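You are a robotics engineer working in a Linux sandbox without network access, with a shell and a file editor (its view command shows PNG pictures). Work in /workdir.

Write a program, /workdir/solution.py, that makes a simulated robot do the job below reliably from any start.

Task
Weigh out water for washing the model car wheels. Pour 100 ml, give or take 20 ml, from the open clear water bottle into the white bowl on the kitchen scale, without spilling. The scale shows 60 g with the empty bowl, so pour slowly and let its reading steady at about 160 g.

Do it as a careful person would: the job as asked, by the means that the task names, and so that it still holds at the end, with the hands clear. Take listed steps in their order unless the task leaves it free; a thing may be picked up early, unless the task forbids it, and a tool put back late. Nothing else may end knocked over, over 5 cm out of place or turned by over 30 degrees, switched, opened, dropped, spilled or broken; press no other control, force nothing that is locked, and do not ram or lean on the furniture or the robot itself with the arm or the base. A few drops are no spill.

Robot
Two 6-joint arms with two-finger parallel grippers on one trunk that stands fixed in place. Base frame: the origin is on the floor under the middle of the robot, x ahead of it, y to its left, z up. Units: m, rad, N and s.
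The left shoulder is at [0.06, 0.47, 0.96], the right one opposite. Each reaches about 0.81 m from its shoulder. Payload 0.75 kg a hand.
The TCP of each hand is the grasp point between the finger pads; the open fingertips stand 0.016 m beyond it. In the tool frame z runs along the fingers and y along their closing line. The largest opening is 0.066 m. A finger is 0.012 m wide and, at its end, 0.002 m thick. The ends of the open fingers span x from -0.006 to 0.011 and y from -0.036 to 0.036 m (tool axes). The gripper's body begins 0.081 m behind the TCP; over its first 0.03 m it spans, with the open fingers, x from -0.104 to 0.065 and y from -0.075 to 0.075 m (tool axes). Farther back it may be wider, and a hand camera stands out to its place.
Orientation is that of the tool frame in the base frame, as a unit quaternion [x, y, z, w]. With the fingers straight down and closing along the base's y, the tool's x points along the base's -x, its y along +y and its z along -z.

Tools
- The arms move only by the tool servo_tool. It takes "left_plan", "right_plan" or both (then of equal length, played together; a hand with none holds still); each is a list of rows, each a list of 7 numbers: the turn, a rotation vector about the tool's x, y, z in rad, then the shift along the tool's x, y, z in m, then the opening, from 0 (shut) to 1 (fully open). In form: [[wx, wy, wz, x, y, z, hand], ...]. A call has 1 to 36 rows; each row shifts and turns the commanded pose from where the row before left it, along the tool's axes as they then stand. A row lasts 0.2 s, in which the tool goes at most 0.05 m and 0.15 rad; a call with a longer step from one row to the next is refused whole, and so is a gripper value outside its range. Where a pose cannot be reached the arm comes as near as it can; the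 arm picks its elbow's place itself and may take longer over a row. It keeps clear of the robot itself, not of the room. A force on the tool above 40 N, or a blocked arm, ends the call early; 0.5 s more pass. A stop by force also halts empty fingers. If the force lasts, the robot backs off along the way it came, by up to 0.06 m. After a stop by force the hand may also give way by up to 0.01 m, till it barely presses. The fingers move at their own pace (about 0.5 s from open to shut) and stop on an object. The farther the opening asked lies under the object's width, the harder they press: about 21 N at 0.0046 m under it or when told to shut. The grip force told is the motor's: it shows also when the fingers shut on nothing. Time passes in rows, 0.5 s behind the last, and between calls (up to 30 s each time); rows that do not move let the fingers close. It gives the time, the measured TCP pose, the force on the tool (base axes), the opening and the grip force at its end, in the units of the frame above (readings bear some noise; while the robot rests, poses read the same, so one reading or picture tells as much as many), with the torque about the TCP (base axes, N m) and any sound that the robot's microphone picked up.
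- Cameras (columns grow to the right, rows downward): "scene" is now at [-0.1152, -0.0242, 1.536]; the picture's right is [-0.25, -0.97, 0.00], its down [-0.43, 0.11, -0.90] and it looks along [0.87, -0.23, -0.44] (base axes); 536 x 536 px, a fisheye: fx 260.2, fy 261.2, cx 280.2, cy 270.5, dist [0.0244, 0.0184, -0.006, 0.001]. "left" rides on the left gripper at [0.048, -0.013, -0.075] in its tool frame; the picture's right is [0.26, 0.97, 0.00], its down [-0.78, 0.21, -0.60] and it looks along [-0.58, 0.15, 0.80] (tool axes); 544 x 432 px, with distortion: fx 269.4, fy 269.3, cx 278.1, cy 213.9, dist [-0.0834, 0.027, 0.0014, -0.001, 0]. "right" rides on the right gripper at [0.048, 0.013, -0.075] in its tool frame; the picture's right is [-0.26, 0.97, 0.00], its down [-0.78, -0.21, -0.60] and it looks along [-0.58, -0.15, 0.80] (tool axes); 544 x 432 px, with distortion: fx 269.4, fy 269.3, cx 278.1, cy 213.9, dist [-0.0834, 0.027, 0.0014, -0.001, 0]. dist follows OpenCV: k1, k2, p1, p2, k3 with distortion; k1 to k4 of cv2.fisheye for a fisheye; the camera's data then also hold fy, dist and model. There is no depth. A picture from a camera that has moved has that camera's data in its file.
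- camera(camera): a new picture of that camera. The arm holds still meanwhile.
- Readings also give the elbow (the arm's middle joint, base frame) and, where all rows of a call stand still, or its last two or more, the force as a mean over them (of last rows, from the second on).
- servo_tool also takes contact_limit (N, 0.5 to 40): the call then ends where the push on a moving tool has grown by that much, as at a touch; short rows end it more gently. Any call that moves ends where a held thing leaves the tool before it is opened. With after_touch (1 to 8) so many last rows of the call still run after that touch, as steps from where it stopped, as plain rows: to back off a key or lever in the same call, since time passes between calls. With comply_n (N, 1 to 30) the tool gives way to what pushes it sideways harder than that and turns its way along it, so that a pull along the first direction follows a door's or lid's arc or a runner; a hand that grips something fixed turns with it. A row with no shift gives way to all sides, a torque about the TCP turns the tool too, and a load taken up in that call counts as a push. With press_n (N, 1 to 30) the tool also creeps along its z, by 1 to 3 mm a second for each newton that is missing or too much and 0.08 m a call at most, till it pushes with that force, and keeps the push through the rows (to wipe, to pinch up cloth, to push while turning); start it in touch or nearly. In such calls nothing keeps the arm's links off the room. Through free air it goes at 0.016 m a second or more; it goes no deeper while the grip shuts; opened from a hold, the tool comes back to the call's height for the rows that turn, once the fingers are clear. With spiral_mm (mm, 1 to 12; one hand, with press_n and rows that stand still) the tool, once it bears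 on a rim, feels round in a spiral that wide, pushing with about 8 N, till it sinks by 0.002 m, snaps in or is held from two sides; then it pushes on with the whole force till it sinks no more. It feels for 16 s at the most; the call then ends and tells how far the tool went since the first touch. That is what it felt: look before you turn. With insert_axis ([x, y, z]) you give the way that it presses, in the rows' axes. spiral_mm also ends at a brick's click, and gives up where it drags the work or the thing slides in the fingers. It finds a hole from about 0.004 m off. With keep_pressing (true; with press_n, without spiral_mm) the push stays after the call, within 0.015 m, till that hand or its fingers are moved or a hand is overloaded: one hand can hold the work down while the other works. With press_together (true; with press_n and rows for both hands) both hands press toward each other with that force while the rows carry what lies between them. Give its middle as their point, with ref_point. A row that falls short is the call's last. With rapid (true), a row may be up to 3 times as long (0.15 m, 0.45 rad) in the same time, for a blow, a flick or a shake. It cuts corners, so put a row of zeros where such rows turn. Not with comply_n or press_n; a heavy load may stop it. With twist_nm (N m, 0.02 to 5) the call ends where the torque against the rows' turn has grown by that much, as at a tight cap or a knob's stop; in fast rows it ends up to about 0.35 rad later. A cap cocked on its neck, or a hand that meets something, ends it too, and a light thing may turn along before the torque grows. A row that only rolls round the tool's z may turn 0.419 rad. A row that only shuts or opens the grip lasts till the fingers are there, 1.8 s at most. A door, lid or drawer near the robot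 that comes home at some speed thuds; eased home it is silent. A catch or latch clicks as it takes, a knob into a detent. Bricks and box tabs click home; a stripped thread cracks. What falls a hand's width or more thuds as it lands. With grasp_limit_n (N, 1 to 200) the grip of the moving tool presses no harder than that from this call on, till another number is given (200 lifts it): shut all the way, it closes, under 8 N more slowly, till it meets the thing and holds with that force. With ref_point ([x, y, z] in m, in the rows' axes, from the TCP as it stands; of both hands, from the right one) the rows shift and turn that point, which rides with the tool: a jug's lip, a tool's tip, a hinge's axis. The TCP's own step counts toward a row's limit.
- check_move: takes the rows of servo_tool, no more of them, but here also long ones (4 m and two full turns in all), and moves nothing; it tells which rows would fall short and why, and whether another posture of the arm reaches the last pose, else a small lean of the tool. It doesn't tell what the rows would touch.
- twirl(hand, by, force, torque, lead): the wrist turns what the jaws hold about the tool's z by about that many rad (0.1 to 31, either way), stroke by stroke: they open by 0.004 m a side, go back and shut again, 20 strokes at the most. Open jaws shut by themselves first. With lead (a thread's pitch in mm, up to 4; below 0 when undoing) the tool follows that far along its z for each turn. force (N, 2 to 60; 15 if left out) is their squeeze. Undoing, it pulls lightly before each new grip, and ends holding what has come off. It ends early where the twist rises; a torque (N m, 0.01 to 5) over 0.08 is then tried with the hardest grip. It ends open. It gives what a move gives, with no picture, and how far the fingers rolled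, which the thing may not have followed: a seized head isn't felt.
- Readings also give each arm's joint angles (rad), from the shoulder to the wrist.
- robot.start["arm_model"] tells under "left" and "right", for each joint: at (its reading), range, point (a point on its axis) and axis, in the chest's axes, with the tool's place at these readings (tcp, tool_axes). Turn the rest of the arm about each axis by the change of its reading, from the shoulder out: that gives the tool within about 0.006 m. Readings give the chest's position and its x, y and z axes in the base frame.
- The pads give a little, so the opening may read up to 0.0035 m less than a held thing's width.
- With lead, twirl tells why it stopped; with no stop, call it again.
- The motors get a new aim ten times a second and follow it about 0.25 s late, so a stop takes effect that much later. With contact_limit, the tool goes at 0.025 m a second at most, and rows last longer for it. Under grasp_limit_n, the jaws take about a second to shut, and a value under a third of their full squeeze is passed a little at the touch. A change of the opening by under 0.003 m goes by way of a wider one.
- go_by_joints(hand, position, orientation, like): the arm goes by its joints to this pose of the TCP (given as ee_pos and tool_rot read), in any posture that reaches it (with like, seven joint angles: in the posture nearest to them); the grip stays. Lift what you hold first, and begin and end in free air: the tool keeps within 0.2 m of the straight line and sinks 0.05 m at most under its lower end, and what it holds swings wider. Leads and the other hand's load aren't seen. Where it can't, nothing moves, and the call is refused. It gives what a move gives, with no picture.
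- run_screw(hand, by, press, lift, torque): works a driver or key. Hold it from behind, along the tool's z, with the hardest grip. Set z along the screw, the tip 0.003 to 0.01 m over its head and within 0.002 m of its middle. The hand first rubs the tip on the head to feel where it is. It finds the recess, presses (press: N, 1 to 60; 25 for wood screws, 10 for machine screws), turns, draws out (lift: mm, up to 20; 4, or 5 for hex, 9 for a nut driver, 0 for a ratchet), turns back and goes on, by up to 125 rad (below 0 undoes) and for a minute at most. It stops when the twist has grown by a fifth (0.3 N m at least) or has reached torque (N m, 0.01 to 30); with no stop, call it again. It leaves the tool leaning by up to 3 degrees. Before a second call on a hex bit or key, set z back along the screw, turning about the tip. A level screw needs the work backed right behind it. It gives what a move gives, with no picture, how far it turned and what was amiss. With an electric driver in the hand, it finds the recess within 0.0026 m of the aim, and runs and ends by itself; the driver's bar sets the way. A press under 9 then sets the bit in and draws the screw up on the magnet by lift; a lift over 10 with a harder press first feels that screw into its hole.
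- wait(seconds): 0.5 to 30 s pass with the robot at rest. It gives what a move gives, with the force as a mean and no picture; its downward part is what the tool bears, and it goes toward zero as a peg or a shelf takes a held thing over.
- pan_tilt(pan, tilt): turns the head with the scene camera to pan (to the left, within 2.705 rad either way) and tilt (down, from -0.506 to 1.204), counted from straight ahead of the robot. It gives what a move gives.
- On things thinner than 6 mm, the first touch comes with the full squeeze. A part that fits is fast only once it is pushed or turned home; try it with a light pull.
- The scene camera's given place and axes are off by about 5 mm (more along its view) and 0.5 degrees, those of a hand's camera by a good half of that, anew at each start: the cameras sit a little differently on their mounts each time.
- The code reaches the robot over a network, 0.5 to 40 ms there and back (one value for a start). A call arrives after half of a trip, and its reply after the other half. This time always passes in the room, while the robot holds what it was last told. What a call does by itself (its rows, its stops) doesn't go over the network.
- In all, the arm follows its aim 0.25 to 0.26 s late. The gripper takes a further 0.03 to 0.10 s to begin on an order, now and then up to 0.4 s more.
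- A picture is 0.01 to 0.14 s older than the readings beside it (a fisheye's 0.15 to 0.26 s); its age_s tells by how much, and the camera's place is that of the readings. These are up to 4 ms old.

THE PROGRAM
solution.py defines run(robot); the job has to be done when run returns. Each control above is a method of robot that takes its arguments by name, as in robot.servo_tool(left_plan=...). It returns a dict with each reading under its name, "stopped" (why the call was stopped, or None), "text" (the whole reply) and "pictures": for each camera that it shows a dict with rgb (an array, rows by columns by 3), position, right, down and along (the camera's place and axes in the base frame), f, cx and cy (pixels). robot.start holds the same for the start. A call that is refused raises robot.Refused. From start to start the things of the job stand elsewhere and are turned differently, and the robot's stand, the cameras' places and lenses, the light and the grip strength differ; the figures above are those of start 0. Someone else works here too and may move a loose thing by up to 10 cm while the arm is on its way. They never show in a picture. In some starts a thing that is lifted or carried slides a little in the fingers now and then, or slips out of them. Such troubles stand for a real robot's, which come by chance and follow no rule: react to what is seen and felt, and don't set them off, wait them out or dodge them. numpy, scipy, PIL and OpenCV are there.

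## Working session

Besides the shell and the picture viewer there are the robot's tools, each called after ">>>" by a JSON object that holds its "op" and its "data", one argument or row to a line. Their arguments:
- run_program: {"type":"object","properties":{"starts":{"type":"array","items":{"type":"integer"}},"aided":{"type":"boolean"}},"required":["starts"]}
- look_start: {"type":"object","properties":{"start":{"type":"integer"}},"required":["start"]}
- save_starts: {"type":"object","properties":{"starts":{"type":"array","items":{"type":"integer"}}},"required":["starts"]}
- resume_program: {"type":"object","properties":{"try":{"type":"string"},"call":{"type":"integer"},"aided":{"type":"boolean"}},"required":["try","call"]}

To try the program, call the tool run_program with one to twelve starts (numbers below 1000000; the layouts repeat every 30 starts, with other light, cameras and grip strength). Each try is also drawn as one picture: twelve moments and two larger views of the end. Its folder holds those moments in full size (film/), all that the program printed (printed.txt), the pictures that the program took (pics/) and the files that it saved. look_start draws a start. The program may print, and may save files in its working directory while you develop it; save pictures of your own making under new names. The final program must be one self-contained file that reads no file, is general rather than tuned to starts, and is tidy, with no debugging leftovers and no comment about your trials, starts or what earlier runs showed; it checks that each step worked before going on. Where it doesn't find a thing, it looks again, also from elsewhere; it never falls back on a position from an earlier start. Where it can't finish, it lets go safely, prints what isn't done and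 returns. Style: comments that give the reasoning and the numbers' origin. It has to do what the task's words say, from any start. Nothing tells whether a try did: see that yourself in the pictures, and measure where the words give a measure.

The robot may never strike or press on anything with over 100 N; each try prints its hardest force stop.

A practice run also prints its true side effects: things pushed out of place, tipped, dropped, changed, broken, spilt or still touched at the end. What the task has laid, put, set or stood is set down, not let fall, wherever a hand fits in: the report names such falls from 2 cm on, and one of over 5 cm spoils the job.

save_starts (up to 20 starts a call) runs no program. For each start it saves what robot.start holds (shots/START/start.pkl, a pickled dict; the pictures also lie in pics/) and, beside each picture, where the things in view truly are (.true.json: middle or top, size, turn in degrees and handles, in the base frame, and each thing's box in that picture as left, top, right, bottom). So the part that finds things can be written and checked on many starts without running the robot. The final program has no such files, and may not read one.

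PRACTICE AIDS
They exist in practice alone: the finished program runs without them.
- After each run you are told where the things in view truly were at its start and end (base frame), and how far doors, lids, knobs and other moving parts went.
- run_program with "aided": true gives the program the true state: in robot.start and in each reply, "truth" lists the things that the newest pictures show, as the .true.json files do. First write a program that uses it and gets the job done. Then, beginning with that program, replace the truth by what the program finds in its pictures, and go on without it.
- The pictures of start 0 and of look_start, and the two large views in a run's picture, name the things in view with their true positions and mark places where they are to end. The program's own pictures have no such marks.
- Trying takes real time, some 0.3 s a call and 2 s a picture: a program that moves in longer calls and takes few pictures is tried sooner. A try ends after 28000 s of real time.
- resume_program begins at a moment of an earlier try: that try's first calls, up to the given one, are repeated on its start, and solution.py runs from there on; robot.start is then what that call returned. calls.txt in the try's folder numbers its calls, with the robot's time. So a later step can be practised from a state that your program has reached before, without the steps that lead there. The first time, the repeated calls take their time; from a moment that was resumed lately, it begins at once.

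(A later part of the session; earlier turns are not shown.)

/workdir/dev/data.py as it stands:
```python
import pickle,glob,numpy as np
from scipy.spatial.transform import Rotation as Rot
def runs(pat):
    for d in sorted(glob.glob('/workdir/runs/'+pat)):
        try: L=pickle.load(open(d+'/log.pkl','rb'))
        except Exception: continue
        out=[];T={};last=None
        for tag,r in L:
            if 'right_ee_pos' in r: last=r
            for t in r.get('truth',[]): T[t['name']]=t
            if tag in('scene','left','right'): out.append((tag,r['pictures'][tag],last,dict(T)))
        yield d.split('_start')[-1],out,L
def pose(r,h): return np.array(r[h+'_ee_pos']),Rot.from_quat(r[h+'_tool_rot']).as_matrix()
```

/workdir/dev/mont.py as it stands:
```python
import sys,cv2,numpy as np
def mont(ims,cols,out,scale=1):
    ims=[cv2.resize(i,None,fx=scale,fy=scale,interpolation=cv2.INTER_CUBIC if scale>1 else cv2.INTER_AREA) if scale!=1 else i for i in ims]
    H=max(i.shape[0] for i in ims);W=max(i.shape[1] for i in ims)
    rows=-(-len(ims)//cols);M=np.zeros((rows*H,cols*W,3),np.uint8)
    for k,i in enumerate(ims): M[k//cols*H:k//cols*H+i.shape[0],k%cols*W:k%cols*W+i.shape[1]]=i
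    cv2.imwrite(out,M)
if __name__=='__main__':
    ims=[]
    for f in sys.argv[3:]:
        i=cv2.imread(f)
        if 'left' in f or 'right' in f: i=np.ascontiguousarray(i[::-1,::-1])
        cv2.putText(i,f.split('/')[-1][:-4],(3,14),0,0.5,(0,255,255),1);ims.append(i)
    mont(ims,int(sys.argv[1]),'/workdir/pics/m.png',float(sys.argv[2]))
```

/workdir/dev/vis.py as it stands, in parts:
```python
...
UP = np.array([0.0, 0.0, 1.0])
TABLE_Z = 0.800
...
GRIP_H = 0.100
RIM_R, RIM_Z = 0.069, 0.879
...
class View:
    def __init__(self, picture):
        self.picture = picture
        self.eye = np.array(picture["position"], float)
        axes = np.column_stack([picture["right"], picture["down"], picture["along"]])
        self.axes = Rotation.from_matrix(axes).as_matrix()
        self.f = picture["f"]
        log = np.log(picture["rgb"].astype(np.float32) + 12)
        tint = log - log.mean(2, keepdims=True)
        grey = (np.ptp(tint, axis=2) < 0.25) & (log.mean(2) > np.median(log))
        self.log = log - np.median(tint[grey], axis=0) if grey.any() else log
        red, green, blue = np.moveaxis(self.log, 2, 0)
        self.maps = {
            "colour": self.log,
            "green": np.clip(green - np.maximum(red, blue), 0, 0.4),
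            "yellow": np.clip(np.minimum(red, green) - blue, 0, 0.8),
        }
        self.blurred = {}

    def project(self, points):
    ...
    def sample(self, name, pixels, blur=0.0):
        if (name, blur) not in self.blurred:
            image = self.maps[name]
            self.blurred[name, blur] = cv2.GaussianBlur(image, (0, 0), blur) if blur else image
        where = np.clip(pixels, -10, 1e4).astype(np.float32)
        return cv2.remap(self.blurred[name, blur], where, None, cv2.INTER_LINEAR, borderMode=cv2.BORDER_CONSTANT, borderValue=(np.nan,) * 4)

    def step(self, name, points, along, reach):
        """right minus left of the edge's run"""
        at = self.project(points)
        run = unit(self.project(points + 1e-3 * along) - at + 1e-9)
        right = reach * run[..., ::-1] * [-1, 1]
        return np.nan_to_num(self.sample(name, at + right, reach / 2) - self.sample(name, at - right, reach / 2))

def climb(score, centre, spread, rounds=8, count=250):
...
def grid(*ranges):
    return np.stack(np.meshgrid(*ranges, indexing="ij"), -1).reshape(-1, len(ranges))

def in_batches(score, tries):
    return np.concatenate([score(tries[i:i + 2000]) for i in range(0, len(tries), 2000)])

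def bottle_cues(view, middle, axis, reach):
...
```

```bash
cd /workdir/dev; fc-list 2>/dev/null | head; find / -iname "*.ttf" 2>/dev/null | head; cat >> vis.py <<'E'

def peaks(tries, scores, apart, count):
    chosen = []
    for i in np.argsort(-scores)[:3000]:
        if all(np.linalg.norm(tries[i, :3] - tries[j, :3]) > apart for j in chosen):
            chosen.append(i)
            if len(chosen) == count:
                break
    return tries[chosen]

def soft(v, s):
    return (v / (np.abs(v) + s)).mean(-1)

def bowl_cues(view, centres, reach):
    angle = np.linspace(0, 2 * np.pi, 40, endpoint=False)
    radial = np.column_stack([np.cos(angle), np.sin(angle), 0 * angle])
    rim = centres[:, None] + RIM_R * radial
    edge = np.linalg.norm(view.step("colour", rim, np.cross(UP, radial), reach), axis=-1)
    inner = centres[:, None] + RIM_R * radial * np.tile([0.8, 0.5, 0.8, 0.2], 10)[:, None]
    colour = np.nan_to_num(view.sample("colour", view.project(inner), reach / 2))
    bright = np.clip((colour.mean(-1) - np.median(view.log) + 0.5) / 0.5, 0, 1)
    white = bright * np.clip((0.12 - (colour[..., 0] - colour[..., 2])) / 0.12, 0, 1) * (np.ptp(colour, axis=-1) < 0.4)
    return np.stack([soft(edge, 0.2), white.mean(1)], -1)

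def fit_bowl(view, near, slack):
    pixel = np.linalg.norm(near - view.eye) / view.f
    steps = np.arange(-slack, slack + 1e-6, 0.005)
    tries = grid(steps, steps, [0]) + near
    def scorer(reach):
        return lambda x: bowl_cues(view, np.column_stack([x[:, :2], np.full(len(x), RIM_Z)]), reach).prod(1)
    reach = max(1.0, 0.004 / pixel)
    found = [climb(scorer(1.0), x[:2], [0.004] * 2, 5, 100) for x in peaks(tries, in_batches(scorer(reach), tries), 0.02, 4)]
    found.sort(key=lambda f: -f[1])
    centre = np.append(found[0][0], RIM_Z)
    return centre, bowl_cues(view, centre[None], 1.0)[0], [f[1] for f in found]

def spot_bottle(view, near, slack):
    steps = np.arange(-slack, slack + 1e-6, 0.004)
    tries = grid(steps, steps, [0]) + near
    def score(x):
        middle = np.column_stack([x[:, :2], np.full(len(x), TABLE_Z + GRIP_H)])
        return bottle_cues(view, middle, np.tile(UP, (len(x), 1)), 1.0).sum(1)
    found = [climb(score, x[:2], [0.003] * 2, 5, 100) for x in peaks(tries, in_batches(score, tries), 0.03, 4)]
    found.sort(key=lambda f: -f[1])
    m=np.append(found[0][0], TABLE_Z + GRIP_H)
    return m, bottle_cues(view, m[None], UP[None], 1.0)[0], [f[1] for f in found]
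E
cat > t4.py <<'E'
from vis import *
from data import *
import time
np.set_printoptions(precision=2,suppress=True,linewidth=200)
for n,P,L in runs('007_*'):
    for k,(tag,p,r,T) in enumerate([p for p in P if p[0]=='scene'][:2]):
        v=View(p);t0=time.time()
        c,q,f=fit_bowl(v,np.array([0.6,0,RIM_Z]),0.3)
        m,q2,f2=spot_bottle(v,np.array([0.6,-0.1,0.9]),0.3)
        print(n,k,((c-T['wash bowl']['centre'])[:2]*1000).round(),q,np.array(f[:2]),'|',((m-T['water bottle']['centre'])[:2]*1000).round(),q2,np.array(f2[:2]),round(time.time()-t0,1))
E
python3 t4.py
python3 - <<'E'
from vis import *
from data import *
from mont import mont
ims=[]
for n,P,L in runs('006_*'):
    Ls=[p for p in P if p[0]=='left']
    for tag,p,r,T in [Ls[k] for k in (0,18,20,22,26,28,32,38)]:
        v=View(p);K=np.array(T['kitchen scale']['centre']);K[2]=0.818
        us=np.arange(-0.06,0.06,0.0003);vs=np.arange(0.04,0.14,0.0003)
        X=K+us[None,:,None]*np.array([.7071,-.7071,0])+vs[:,None,None]*np.array([-.7071,-.7071,0])
        ims.append(cv2.remap(p['rgb'][:,:,::-1],v.project(X).astype(np.float32),None,cv2.INTER_CUBIC))
mont(ims,4,'../pics/m.png')
E
```

```text
120 0 [-5.  7.] [0.64 0.95] [0.6  0.57] | [-6. -1.] [0.02 0.15 0.44 0.16] [0.77 0.74] 0.7
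120 1 [-128.  -24.] [0.53 0.86] [0.45 0.44] | [-5.  2.] [0.05 0.15 0.47 0.13] [0.8  0.78] 0.6
121 0 [18. 11.] [0.65 0.96] [0.62 0.57] | [16.  6.] [0.01 0.24 0.69 0.26] [1.2  0.77] 0.7
121 1 [-110.  -31.] [0.54 0.81] [0.43 0.43] | [16.  6.] [0.01 0.24 0.68 0.26] [1.19 0.84] 0.7
122 0 [-2.  7.] [0.7  0.97] [0.68 0.66] | [-3.  4.] [0.05 0.41 0.52 0.15] [1.13 0.8 ] 0.6
122 1 [-115.  -24.] [0.51 0.88] [0.45 0.43] | [-3.  3.] [0.05 0.41 0.54 0.15] [1.15 0.86] 0.6
123 0 [ 4. 12.] [0.66 0.95] [0.63 0.59] | [4. 8.] [0.08 0.42 0.53 0.13] [1.16 0.74] 0.7
123 1 [-121.  -23.] [0.53 0.89] [0.47 0.46] | [4. 7.] [0.09 0.43 0.52 0.15] [1.18 0.83] 0.7
124 0 [0. 7.] [0.66 0.96] [0.63 0.59] | [ 4. -2.] [0.03 0.12 0.43 0.17] [0.75 0.72] 0.8
124 1 [-120.  -39.] [0.54 0.84] [0.45 0.4 ] | [-74. 218.] [-0.02  0.01  0.71  0.13] [0.84 0.8 ] 0.9
125 0 [ 3. -2.] [0.66 0.96] [0.63 0.58] | [ 1. -8.] [0.08 0.46 0.4  0.2 ] [1.13 0.69] 0.8
125 1 [-117.  -40.] [0.49 0.84] [0.41 0.4 ] | [ 1. -7.] [0.09 0.45 0.4  0.17] [1.11 0.81] 0.7
126 0 [ 7. 11.] [0.68 0.94] [0.64 0.58] | [9. 6.] [0.06 0.24 0.41 0.11] [0.82 0.74] 0.8
126 1 [-115.  -38.] [0.53 0.81] [0.42 0.4 ] | [-87. 225.] [0.   0.02 0.74 0.07] [0.83 0.82] 0.7
127 0 [0. 2.] [0.67 0.96] [0.64 0.61] | [-3. -0.] [0.04 0.31 0.63 0.23] [1.2  0.79] 0.8
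127 1 [-125.  -33.] [0.54 0.83] [0.45 0.41] | [-3. -0.] [0.04 0.32 0.62 0.23] [1.2  0.83] 0.8
128 0 [-12.   1.] [0.7  0.98] [0.69 0.65] | [-7.  2.] [0.14 0.62 0.4  0.14] [1.3  0.92] 0.9
128 1 [-11.  -3.] [0.6  0.77] [0.46 0.46] | [-7.  2.] [0.15 0.62 0.39 0.15] [1.31 0.92] 0.8
129 0 [-5. -1.] [0.7  0.95] [0.67 0.66] | [-4.  1.] [0.   0.27 0.8  0.17] [1.25 0.76] 0.8
129 1 [-120.  -33.] [0.53 0.86] [0.46 0.42] | [-4.  2.] [-0.01  0.28  0.8   0.17] [1.23 0.84] 0.8
130 0 [5. 9.] [0.68 0.87] [0.59 0.53] | [7. 6.] [0.09 0.41 0.54 0.19] [1.24 0.76] 0.8
130 1 [-110.  -29.] [0.53 0.83] [0.44 0.39] | [7. 6.] [0.09 0.41 0.55 0.19] [1.25 0.87] 0.7
131 0 [-5.  2.] [0.66 0.9 ] [0.59 0.59] | [-7. -1.] [-0.    0.23  0.71  0.18] [1.12 0.78] 0.8
131 1 [-119.  -36.] [0.51 0.87] [0.45 0.45] | [-7. -1.] [0.   0.26 0.71 0.18] [1.15 0.79] 0.8
```

View /workdir/pics/m.png

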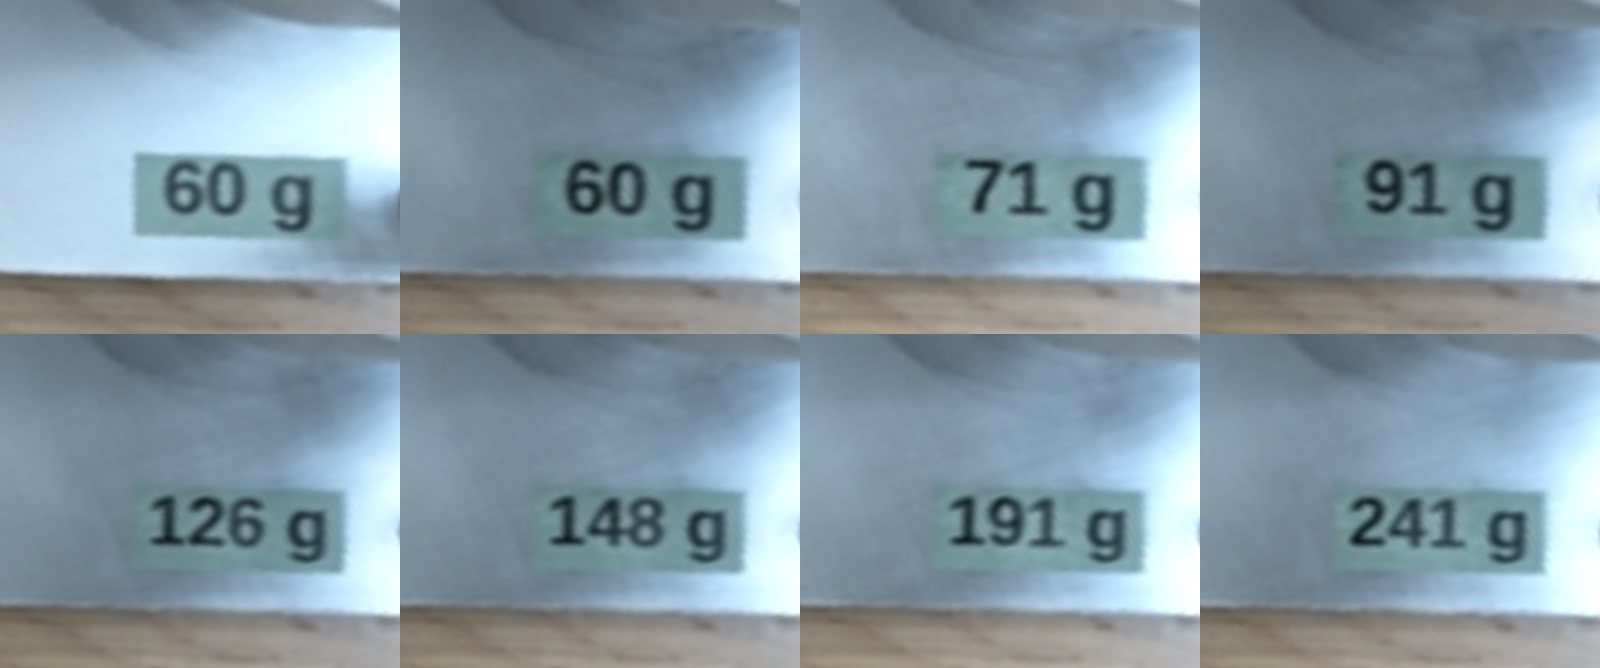

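```bash
cd /workdir/dev; cat > t5.py <<'E'
from vis import *
from data import *
import time,pickle,json
np.set_printoptions(precision=2,suppress=True,linewidth=200)
def pale(view,pts,blur):
    colour = np.nan_to_num(view.sample("colour", view.project(pts), blur))
    bright = np.clip((colour.mean(-1) - view.mid + 0.6) / 0.5, 0, 1)
    warm=colour[..., 0] - colour[..., 2]
    return bright * np.clip((0.2 - warm) / 0.15, 0, 1) * np.clip((0.5 + warm) / 0.2, 0, 1)
def bowl_cues2(view, centres, reach):
    angle = np.linspace(0, 2 * np.pi, 48, endpoint=False)
    radial = np.column_stack([np.cos(angle), np.sin(angle), 0 * angle])
    rim = centres[:, None] + RIM_R * radial
    edge = np.linalg.norm(view.step("colour", rim, np.cross(UP, radial), reach), axis=-1)
    inner=pale(view,centres[:, None] + RIM_R * radial * np.tile([0.88, 0.5, 0.88, 0.2], 12)[:, None],reach/2)
    edge=edge/(edge+0.3)
    sectors=edge.reshape(len(edge),8,6).mean(2)
    return np.stack([edge.mean(1),np.exp(np.log(sectors+1e-3).mean(1)), inner.mean(1)], -1)
def bot2(view,mid):
    c=bottle_cues(view,mid,np.tile(UP,(len(mid),1)),1.0)
    return np.clip(c[:,1]+0.03,0,1)*np.clip(c[:,3]+0.03,0,1)*c[:,2]
def scene_pics():
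    for n,P,L in runs('007_*'):
        yield n,P[0][1],P[0][3]
for n,p,T in scene_pics():
    v=View(p);v.mid=np.median(v.log)
    steps=np.arange(-.3,.3,0.005);tries=grid(steps,steps,[0])+[0.6,0,RIM_Z]
    sc=lambda x:(lambda c:c[:,0]*c[:,2]**2)(bowl_cues2(v,np.column_stack([x[:,:2],np.full(len(x),RIM_Z)]),1.0))
    f=[climb(sc,x[:2],[0.003]*2,5,100) for x in peaks(tries,in_batches(sc,tries),0.02,4)];f.sort(key=lambda f:-f[1])
    print(n,*[f"{((x-T['wash bowl']['centre'][:2])*1000).round()} {s:.2f}" for x,s in f[:3]],end=' | ')
    steps=np.arange(-.3,.3,0.004);tries=grid(steps,steps,[0])+[0.6,-0.1,0.9]
    sc=lambda x:bot2(v,np.column_stack([x[:,:2],np.full(len(x),0.9)]))
    f=[climb(sc,x[:2],[0.003]*2,5,100) for x in peaks(tries,in_batches(sc,tries),0.03,4)];f.sort(key=lambda f:-f[1])
    print(*[f"{((x-T['water bottle']['centre'][:2])*1000).round()} {s*100:.2f}" for x,s in f[:3]])
E
python3 t5.py
```

```text
120 [-5.  7.] 0.54 [-10.  -2.] 0.48 [-120.  -34.] 0.33 | [-8. -1.] 1.54 [ 86. -36.] 0.25 [47. -3.] 0.18
121 [18. 10.] 0.56 [7. 2.] 0.45 [-97. -25.] 0.30 | [16.  6.] 5.37 [109.  -5.] 0.38 [-128. -272.] 0.25
122 [-3.  8.] 0.60 [-6. -1.] 0.56 [-119.  -36.] 0.31 | [-4.  4.] 4.26 [-141. -187.] 0.26 [216. -75.] 0.23
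123 [ 2. 12.] 0.57 [-1.  5.] 0.50 [-111.  -22.] 0.32 | [4. 5.] 4.29 [-219. -164.] 0.22 [-167. -199.] 0.20
124 [-0.  7.] 0.56 [-3.  0.] 0.52 [-28.  -5.] 0.31 | [1. 1.] 1.33 [-149. -172.] 0.26 [-172.   89.] 0.23
125 [ 2. -3.] 0.56 [-7. -8.] 0.45 [ 94. 231.] 0.33 | [-2. -8.] 4.87 [ 42. -18.] 0.27 [ -22. -210.] 0.22
126 [ 6. 11.] 0.58 [ 96. 251.] 0.32 [-103.  -22.] 0.32 | [8. 6.] 1.56 [ -85. -206.] 0.27 [-164. -157.] 0.26
127 [-1.  1.] 0.58 [-124.  -38.] 0.29 [192. 133.] 0.28 | [-3. -0.] 5.52 [-177. -218.] 0.33 [-228. -186.] 0.20
128 [-12.   1.] 0.61 [-119.  -31.] 0.32 [-65.  22.] 0.30 | [-8.  2.] 4.70 [28. -2.] 0.34 [154.  30.] 0.21
129 [-4. -0.] 0.62 [-9.  0.] 0.56 [-108.  -31.] 0.30 | [-4.  2.] 4.93 [83. -8.] 0.65 [ 75. -52.] 0.24
130 [ 6. 10.] 0.54 [-103.  -22.] 0.32 [206. 141.] 0.30 | [6. 6.] 5.46 [-117. -200.] 0.31 [-195. -153.] 0.27
131 [-6. -3.] 0.56 [312.   4.] 0.32 [-114.  -32.] 0.31 | [-7. -1.] 3.90 [ 86. -22.] 0.36 [-215. -278.] 0.22
```

```bash
cd /workdir/dev; python3 - <<'E'
s=open('vis.py').read()
s=s.replace('''            "yellow":''','''            "tinge": green - (red + blue) / 2,
            "yellow":''')
s+='''
DISPLAY_Z, DISPLAY_SIZE = 0.818, np.array([0.062, 0.024])

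def display_points(x, uv):
    """x: centre x, y, heading, stretch along, stretch across, shear"""
    c, s = np.cos(x[:, 2, None]), np.sin(x[:, 2, None])
    v = uv[..., 1] * (1 + x[:, 4, None])
    u = uv[..., 0] * (1 + x[:, 3, None]) + v * x[:, 5, None]
    return np.stack([x[:, 0, None] + c * u - s * v, x[:, 1, None] + s * u + c * v, DISPLAY_Z + 0 * u], -1)

def display_cues(view, x, margin):
    t = np.linspace(-0.85, 0.85, 8)
    border = np.concatenate([np.column_stack(pair) for k in (-1, 1) for pair in ((t, k + 0 * t), (k + 0 * t, t))]) * DISPLAY_SIZE / 2
    outward = margin * np.sign(border) * (np.abs(border) > 0.99 * DISPLAY_SIZE / 2)
    inner, outer = (view.project(display_points(x, border + k * outward)) for k in (-1, 1))
    tinge = np.nan_to_num(view.sample("tinge", inner, 0.8) - view.sample("tinge", outer, 0.8))
    return soft(tinge, 0.08)

def fit_display(view, bowl):
    steps = np.arange(-0.16, 0.161, 0.005)
    tries = grid(steps, steps, [-0.35, -0.175, 0, 0.175, 0.35], [0], [0], [0])
    tries = tries[np.hypot(tries[:, 0], tries[:, 1]) > 0.05]
    tries[:, 2] += np.arctan2(tries[:, 1], tries[:, 0]) + np.pi / 2
    tries[:, :2] += bowl[:2]
    x = tries[np.argmax(in_batches(lambda x: display_cues(view, x, 0.004), tries))]
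    for margin, spread in ((0.003, 1), (0.0015, 0.4)):
        x, score = climb(lambda x: display_cues(view, x, margin), x, spread * np.array([0.003, 0.003, 0.08, 0.06, 0.06, 0.05]))
    return x, score
'''
open('vis.py','w').write(s)
E
cat > t6.py <<'E'
from vis import *
from data import *
from mont import mont
np.set_printoptions(precision=3,suppress=True,linewidth=200)
def rect(v,x,res=0.0003):
    uv=grid(np.arange(0.016,-0.016,-res),np.arange(-0.036,0.036,res))[:,::-1]
    H=len(np.arange(0.016,-0.016,-res))
    return cv2.remap(v.picture['rgb'][:,:,::-1],v.project(display_points(x[None],uv)).reshape(H,-1,2).astype(np.float32),None,cv2.INTER_CUBIC)
if __name__=='__main__':
  ims=[]
  for n,P,L in runs('007_*'):
    for tag,p,r,T in [p for p in P if p[0]=='left'][:2]:
        v=View(p);W=np.array(T['wash bowl']['centre']);x,s=fit_display(v,W);ims.append(rect(v,x))
        if len(ims)%2==0: print(n,x-[*W[:2],-np.pi/4,0,0,0],s)
  for n,P,L in runs('006_*'):
    for tag,p,r,T in [p for p in P if p[0]=='left'][17::2]:
        v=View(p);W=np.array(T['wash bowl']['centre']);x,s=fit_display(v,W);ims.append(rect(v,x))
  mont(ims,6,'../pics/m.png')
E
python3 t6.py
```

```text
120 [-0.066 -0.092 -0.025  0.034  0.025 -0.041] 0.336329
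121 [ 0.114 -0.162  0.777 -0.044 -0.186 -0.065] 0.35527915
122 [-0.064 -0.09   0.022  0.051  0.033 -0.028] 0.34290767
123 [-0.073 -0.08   0.002 -0.016 -0.008 -0.011] 0.3419655
124 [-0.074 -0.074 -0.022 -0.038 -0.03   0.049] 0.31846428
125 [-0.068 -0.057 -0.025 -0.105 -0.058  0.077] 0.30109343
126 [-0.077 -0.079  0.033 -0.046 -0.03  -0.052] 0.3269952
127 [-0.064 -0.08   0.049  0.006  0.002 -0.028] 0.33331764
128 [-0.07  -0.085 -0.032 -0.011 -0.019  0.022] 0.32298392
129 [ 0.14  -0.158  1.417  0.148  0.14  -0.109] 0.2893077
130 [-0.072 -0.075 -0.038 -0.022  0.     0.049] 0.3247631
131 [ 0.142 -0.126  1.642 -0.    -0.286  0.014] 0.3320942
```

View /workdir/pics/m.png

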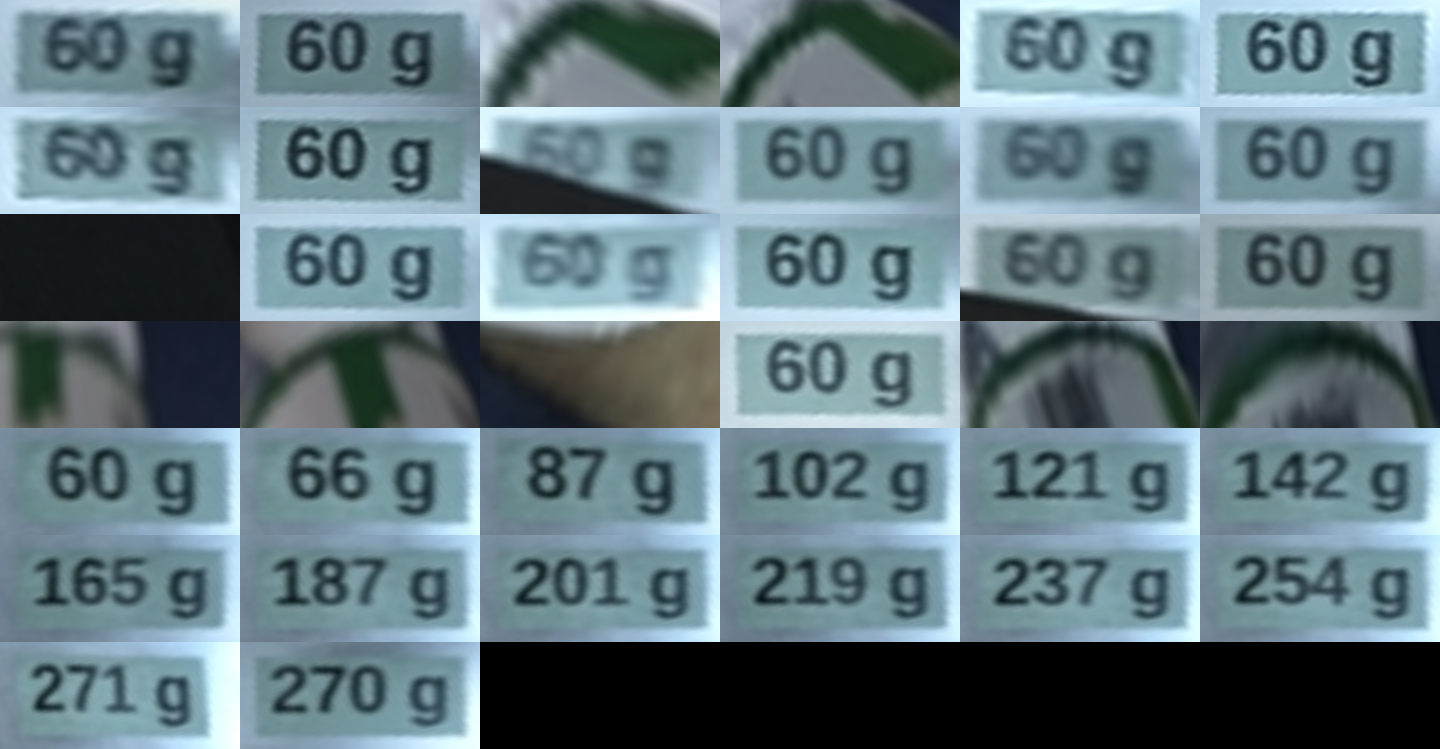

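```bash
cd /workdir/dev; cat > t7.py <<'E'
from vis import *
from data import *
from mont import mont
np.set_printoptions(precision=3,suppress=True,linewidth=200)
vals=[60]*14+[66,71,87,91,102,107,121,126,142,148,165,172,187,191,201,205,219,223,237,241,254,259,271,270,270,270]
n,P,L=next(runs('006_*'))
Ls=[p for p in P if p[0]=='left']
v0=View(Ls[0][1]);x0,s=fit_display(v0,np.array(Ls[0][3]['wash bowl']['centre']))
S=[(View(p[1]),val) for p,val in zip(Ls[-40:],vals)][11:]
CELL=0.00121
def ink(v,x,nd,up=1):
    W=nd*10+16;k=1 if nd==2 else 0.965
    uv=grid(-(np.arange(17*up)+0.5)/up+8.5,(np.arange(W*up)+0.5)/up-W/2)[:,::-1]*CELL*k
    g=v.sample('colour',v.project(display_points(x,uv)))[...,1]
    return np.exp(g).reshape(len(x),17*up,W*up)
def norm(a):
    a=a-a.mean((-1,-2),keepdims=True);return a/np.sqrt((a*a).sum((-1,-2),keepdims=True))
X=[x0.copy() for _ in S]
for it in range(5):
    G={c:[] for c in '0123456789g'}
    for (v,val),x in zip(S,X):
        t=str(val);im=ink(v,x[None],len(t))[0]
        for j,c in list(enumerate(t))+[(len(t),'g')]:
            a=im[:,j*10:j*10+10] if c!='g' else im[:,-11:]
            hi,lo=np.percentile(a,85),np.percentile(a,4);G[c].append((hi-a)/(hi-lo))
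    G={c:np.mean(g,0) for c,g in G.items()}
    sc=[]
    for i,(v,val) in enumerate(S):
        t=str(val);T=norm(np.hstack([G[c] for c in t]+[np.zeros((17,5)),G['g']]))
        X[i],s=climb(lambda x:-(norm(ink(v,x,len(t)))*T).sum((1,2)),X[i],np.array([.0004,.0004,.01,.01,.01,.01]),5,100);sc.append(s)
    print(it,np.min(sc),np.mean(sc))
for (v,val),x in list(zip(S,X))[::3]: print(val,(x-x0)*[1000,1000,1,1,1,1])
chars=' .:o#'
for r in range(17): print('|'.join(''.join(chars[int(np.clip(round(float(a)*4.3-0.35),0,4))] for a in G[c][r]) for c in G))
import pickle;pickle.dump(G,open('glyph.pkl','wb'))
E
python3 t7.py
```

```text
0 0.9545805844410918 0.9738579862372273
1 0.9548633094831454 0.9750463822294059
2 0.9554000721159462 0.97557117835008
3 0.9553468223310911 0.9757289166117517
4 0.9557083932975956 0.9759035702591258
60 [ 0.106 -0.368  0.011  0.035  0.043 -0.011]
66 [ 0.12  -0.399  0.009  0.034  0.036 -0.025]
91 [ 0.22  -0.36   0.01   0.035  0.04  -0.012]
121 [-0.039  0.32   0.007 -0.006 -0.    -0.   ]
148 [-0.119  0.298  0.007 -0.004 -0.002  0.008]
187 [-0.041  0.259  0.009 -0.004  0.006  0.004]
205 [-0.007  0.276  0.009 -0.006  0.001  0.002]
237 [-0.069 -0.006  0.01  -0.004  0.005  0.006]
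259 [-0.087 -0.153  0.008 -0.004  0.002  0.002]
270 [-0.1   -0.045  0.009 -0.005 -0.005  0.01 ]
..:o##o:. |  .:oo:.  | .:oooo:. | .oo##o:..|    .:oo:.|.:o#oo#o:.|  :o##oo. |:o######o:| .:o###o:.| .:o##o:. |           
.:#####o:.| .o###o.  |.:o#####:.|.o######o:|   .:###:.|:o###ooo:.| :o#####:.|:o#######:|.:###o##o:|.o######:.|           
:o#o::o#o.|.:oo##o.  |:ooo.:o#o:|:o#o::o#o:|  .:o###:.|:o#o..    |.o#o..:o:.|.....:o#o:|.o#o..o#o:|:o#o.:o#o.|   ....... 
:##:..:#o.|.:::o#:.  |.::. .:#o:|:::  .o#o.|  .o###o:.|:oo:.     |.oo:      |     :o#:.|:o#:  :#o:|:oo.  :oo:| .o##oooo: 
:##:  :oo:|   .oo:   |     .o#o.|    .:o#:.| .:ooooo: |:o#ooo::. |:oo::::.  |    .o#o. |.ooo::o#o.|:#o.  :#o:|.o##ooo##o.
:#o:  :#o:|   .o#:   |    .o##: |   :o##o. | :o:.:#o: |:o######:.|:######o:.|    :#o:  | :o####o. |:oo:.:o#o:|.o#o..:o#o.
:#o.  :#o:|   .o#:   |   .o#o:. |  .:o##o. |.:o..:#o: |::o::oo#o:|:##o:o##o.|   .o#:.  | :o#o##o: |:o##oo###:|:##:  .oo:.
o#o.  :#o.|   .oo:   |  .o#o:   |   .::o#o.|:oo..:#o:.| ..  .:#o:|:#o.  :#o:|  .:#o.   |:oo:..o#o.|.:ooooo#o:|:##:  .oo: 
:#o.  :oo.|   :o#:   | :o#o.    | ..  .o#o.|o##oo###o:|      :oo:|:oo.  :#o:|  .o#:.   |o#o.  :oo:|  ....o#o.|:##:  .oo: 
:oo:..o#:.|   :o#:   |.o#o:     |:oo. .o#o.|ooooo###o.|:::. .:#o:|:oo: .:#o.|  :##:    |o#o.  :#o.|..:...oo: |:##o..:o#: 
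.o#ooo#o. | .:o##o:..|:##o::::. |o##o::##o.|... .:oo. |:o#o:oo#:.|.ooo::oo: | .:#o.    |:##o::o#:.|:ooo:o#o. |.o##ooo##: 
 :o###o:  |.oo####o:.|o####o#o:.|.:o##ooo. |     :o:. |.:o##oo:. | :o###o:  | .:oo.    |.:o###o:. |.:o##oo.  | :o##oo#o: 
  .:::.   |.:::::::. |.:::::::. |  .:::.   |     ...  |  .:::.   |  .:::.   |  ...     | ..:::.   | ..::..   |  ....:oo: 
          |          |          |          |          |          |          |          |          |          | .::..:oo. 
          |          |          |          |          |          |          |          |          |          |.:o#oooo:  
          |          |          |          |          |          |          |          |          |          | .:ooo:.   
          |          |          |          |          |          |          |          |          |          |           
```

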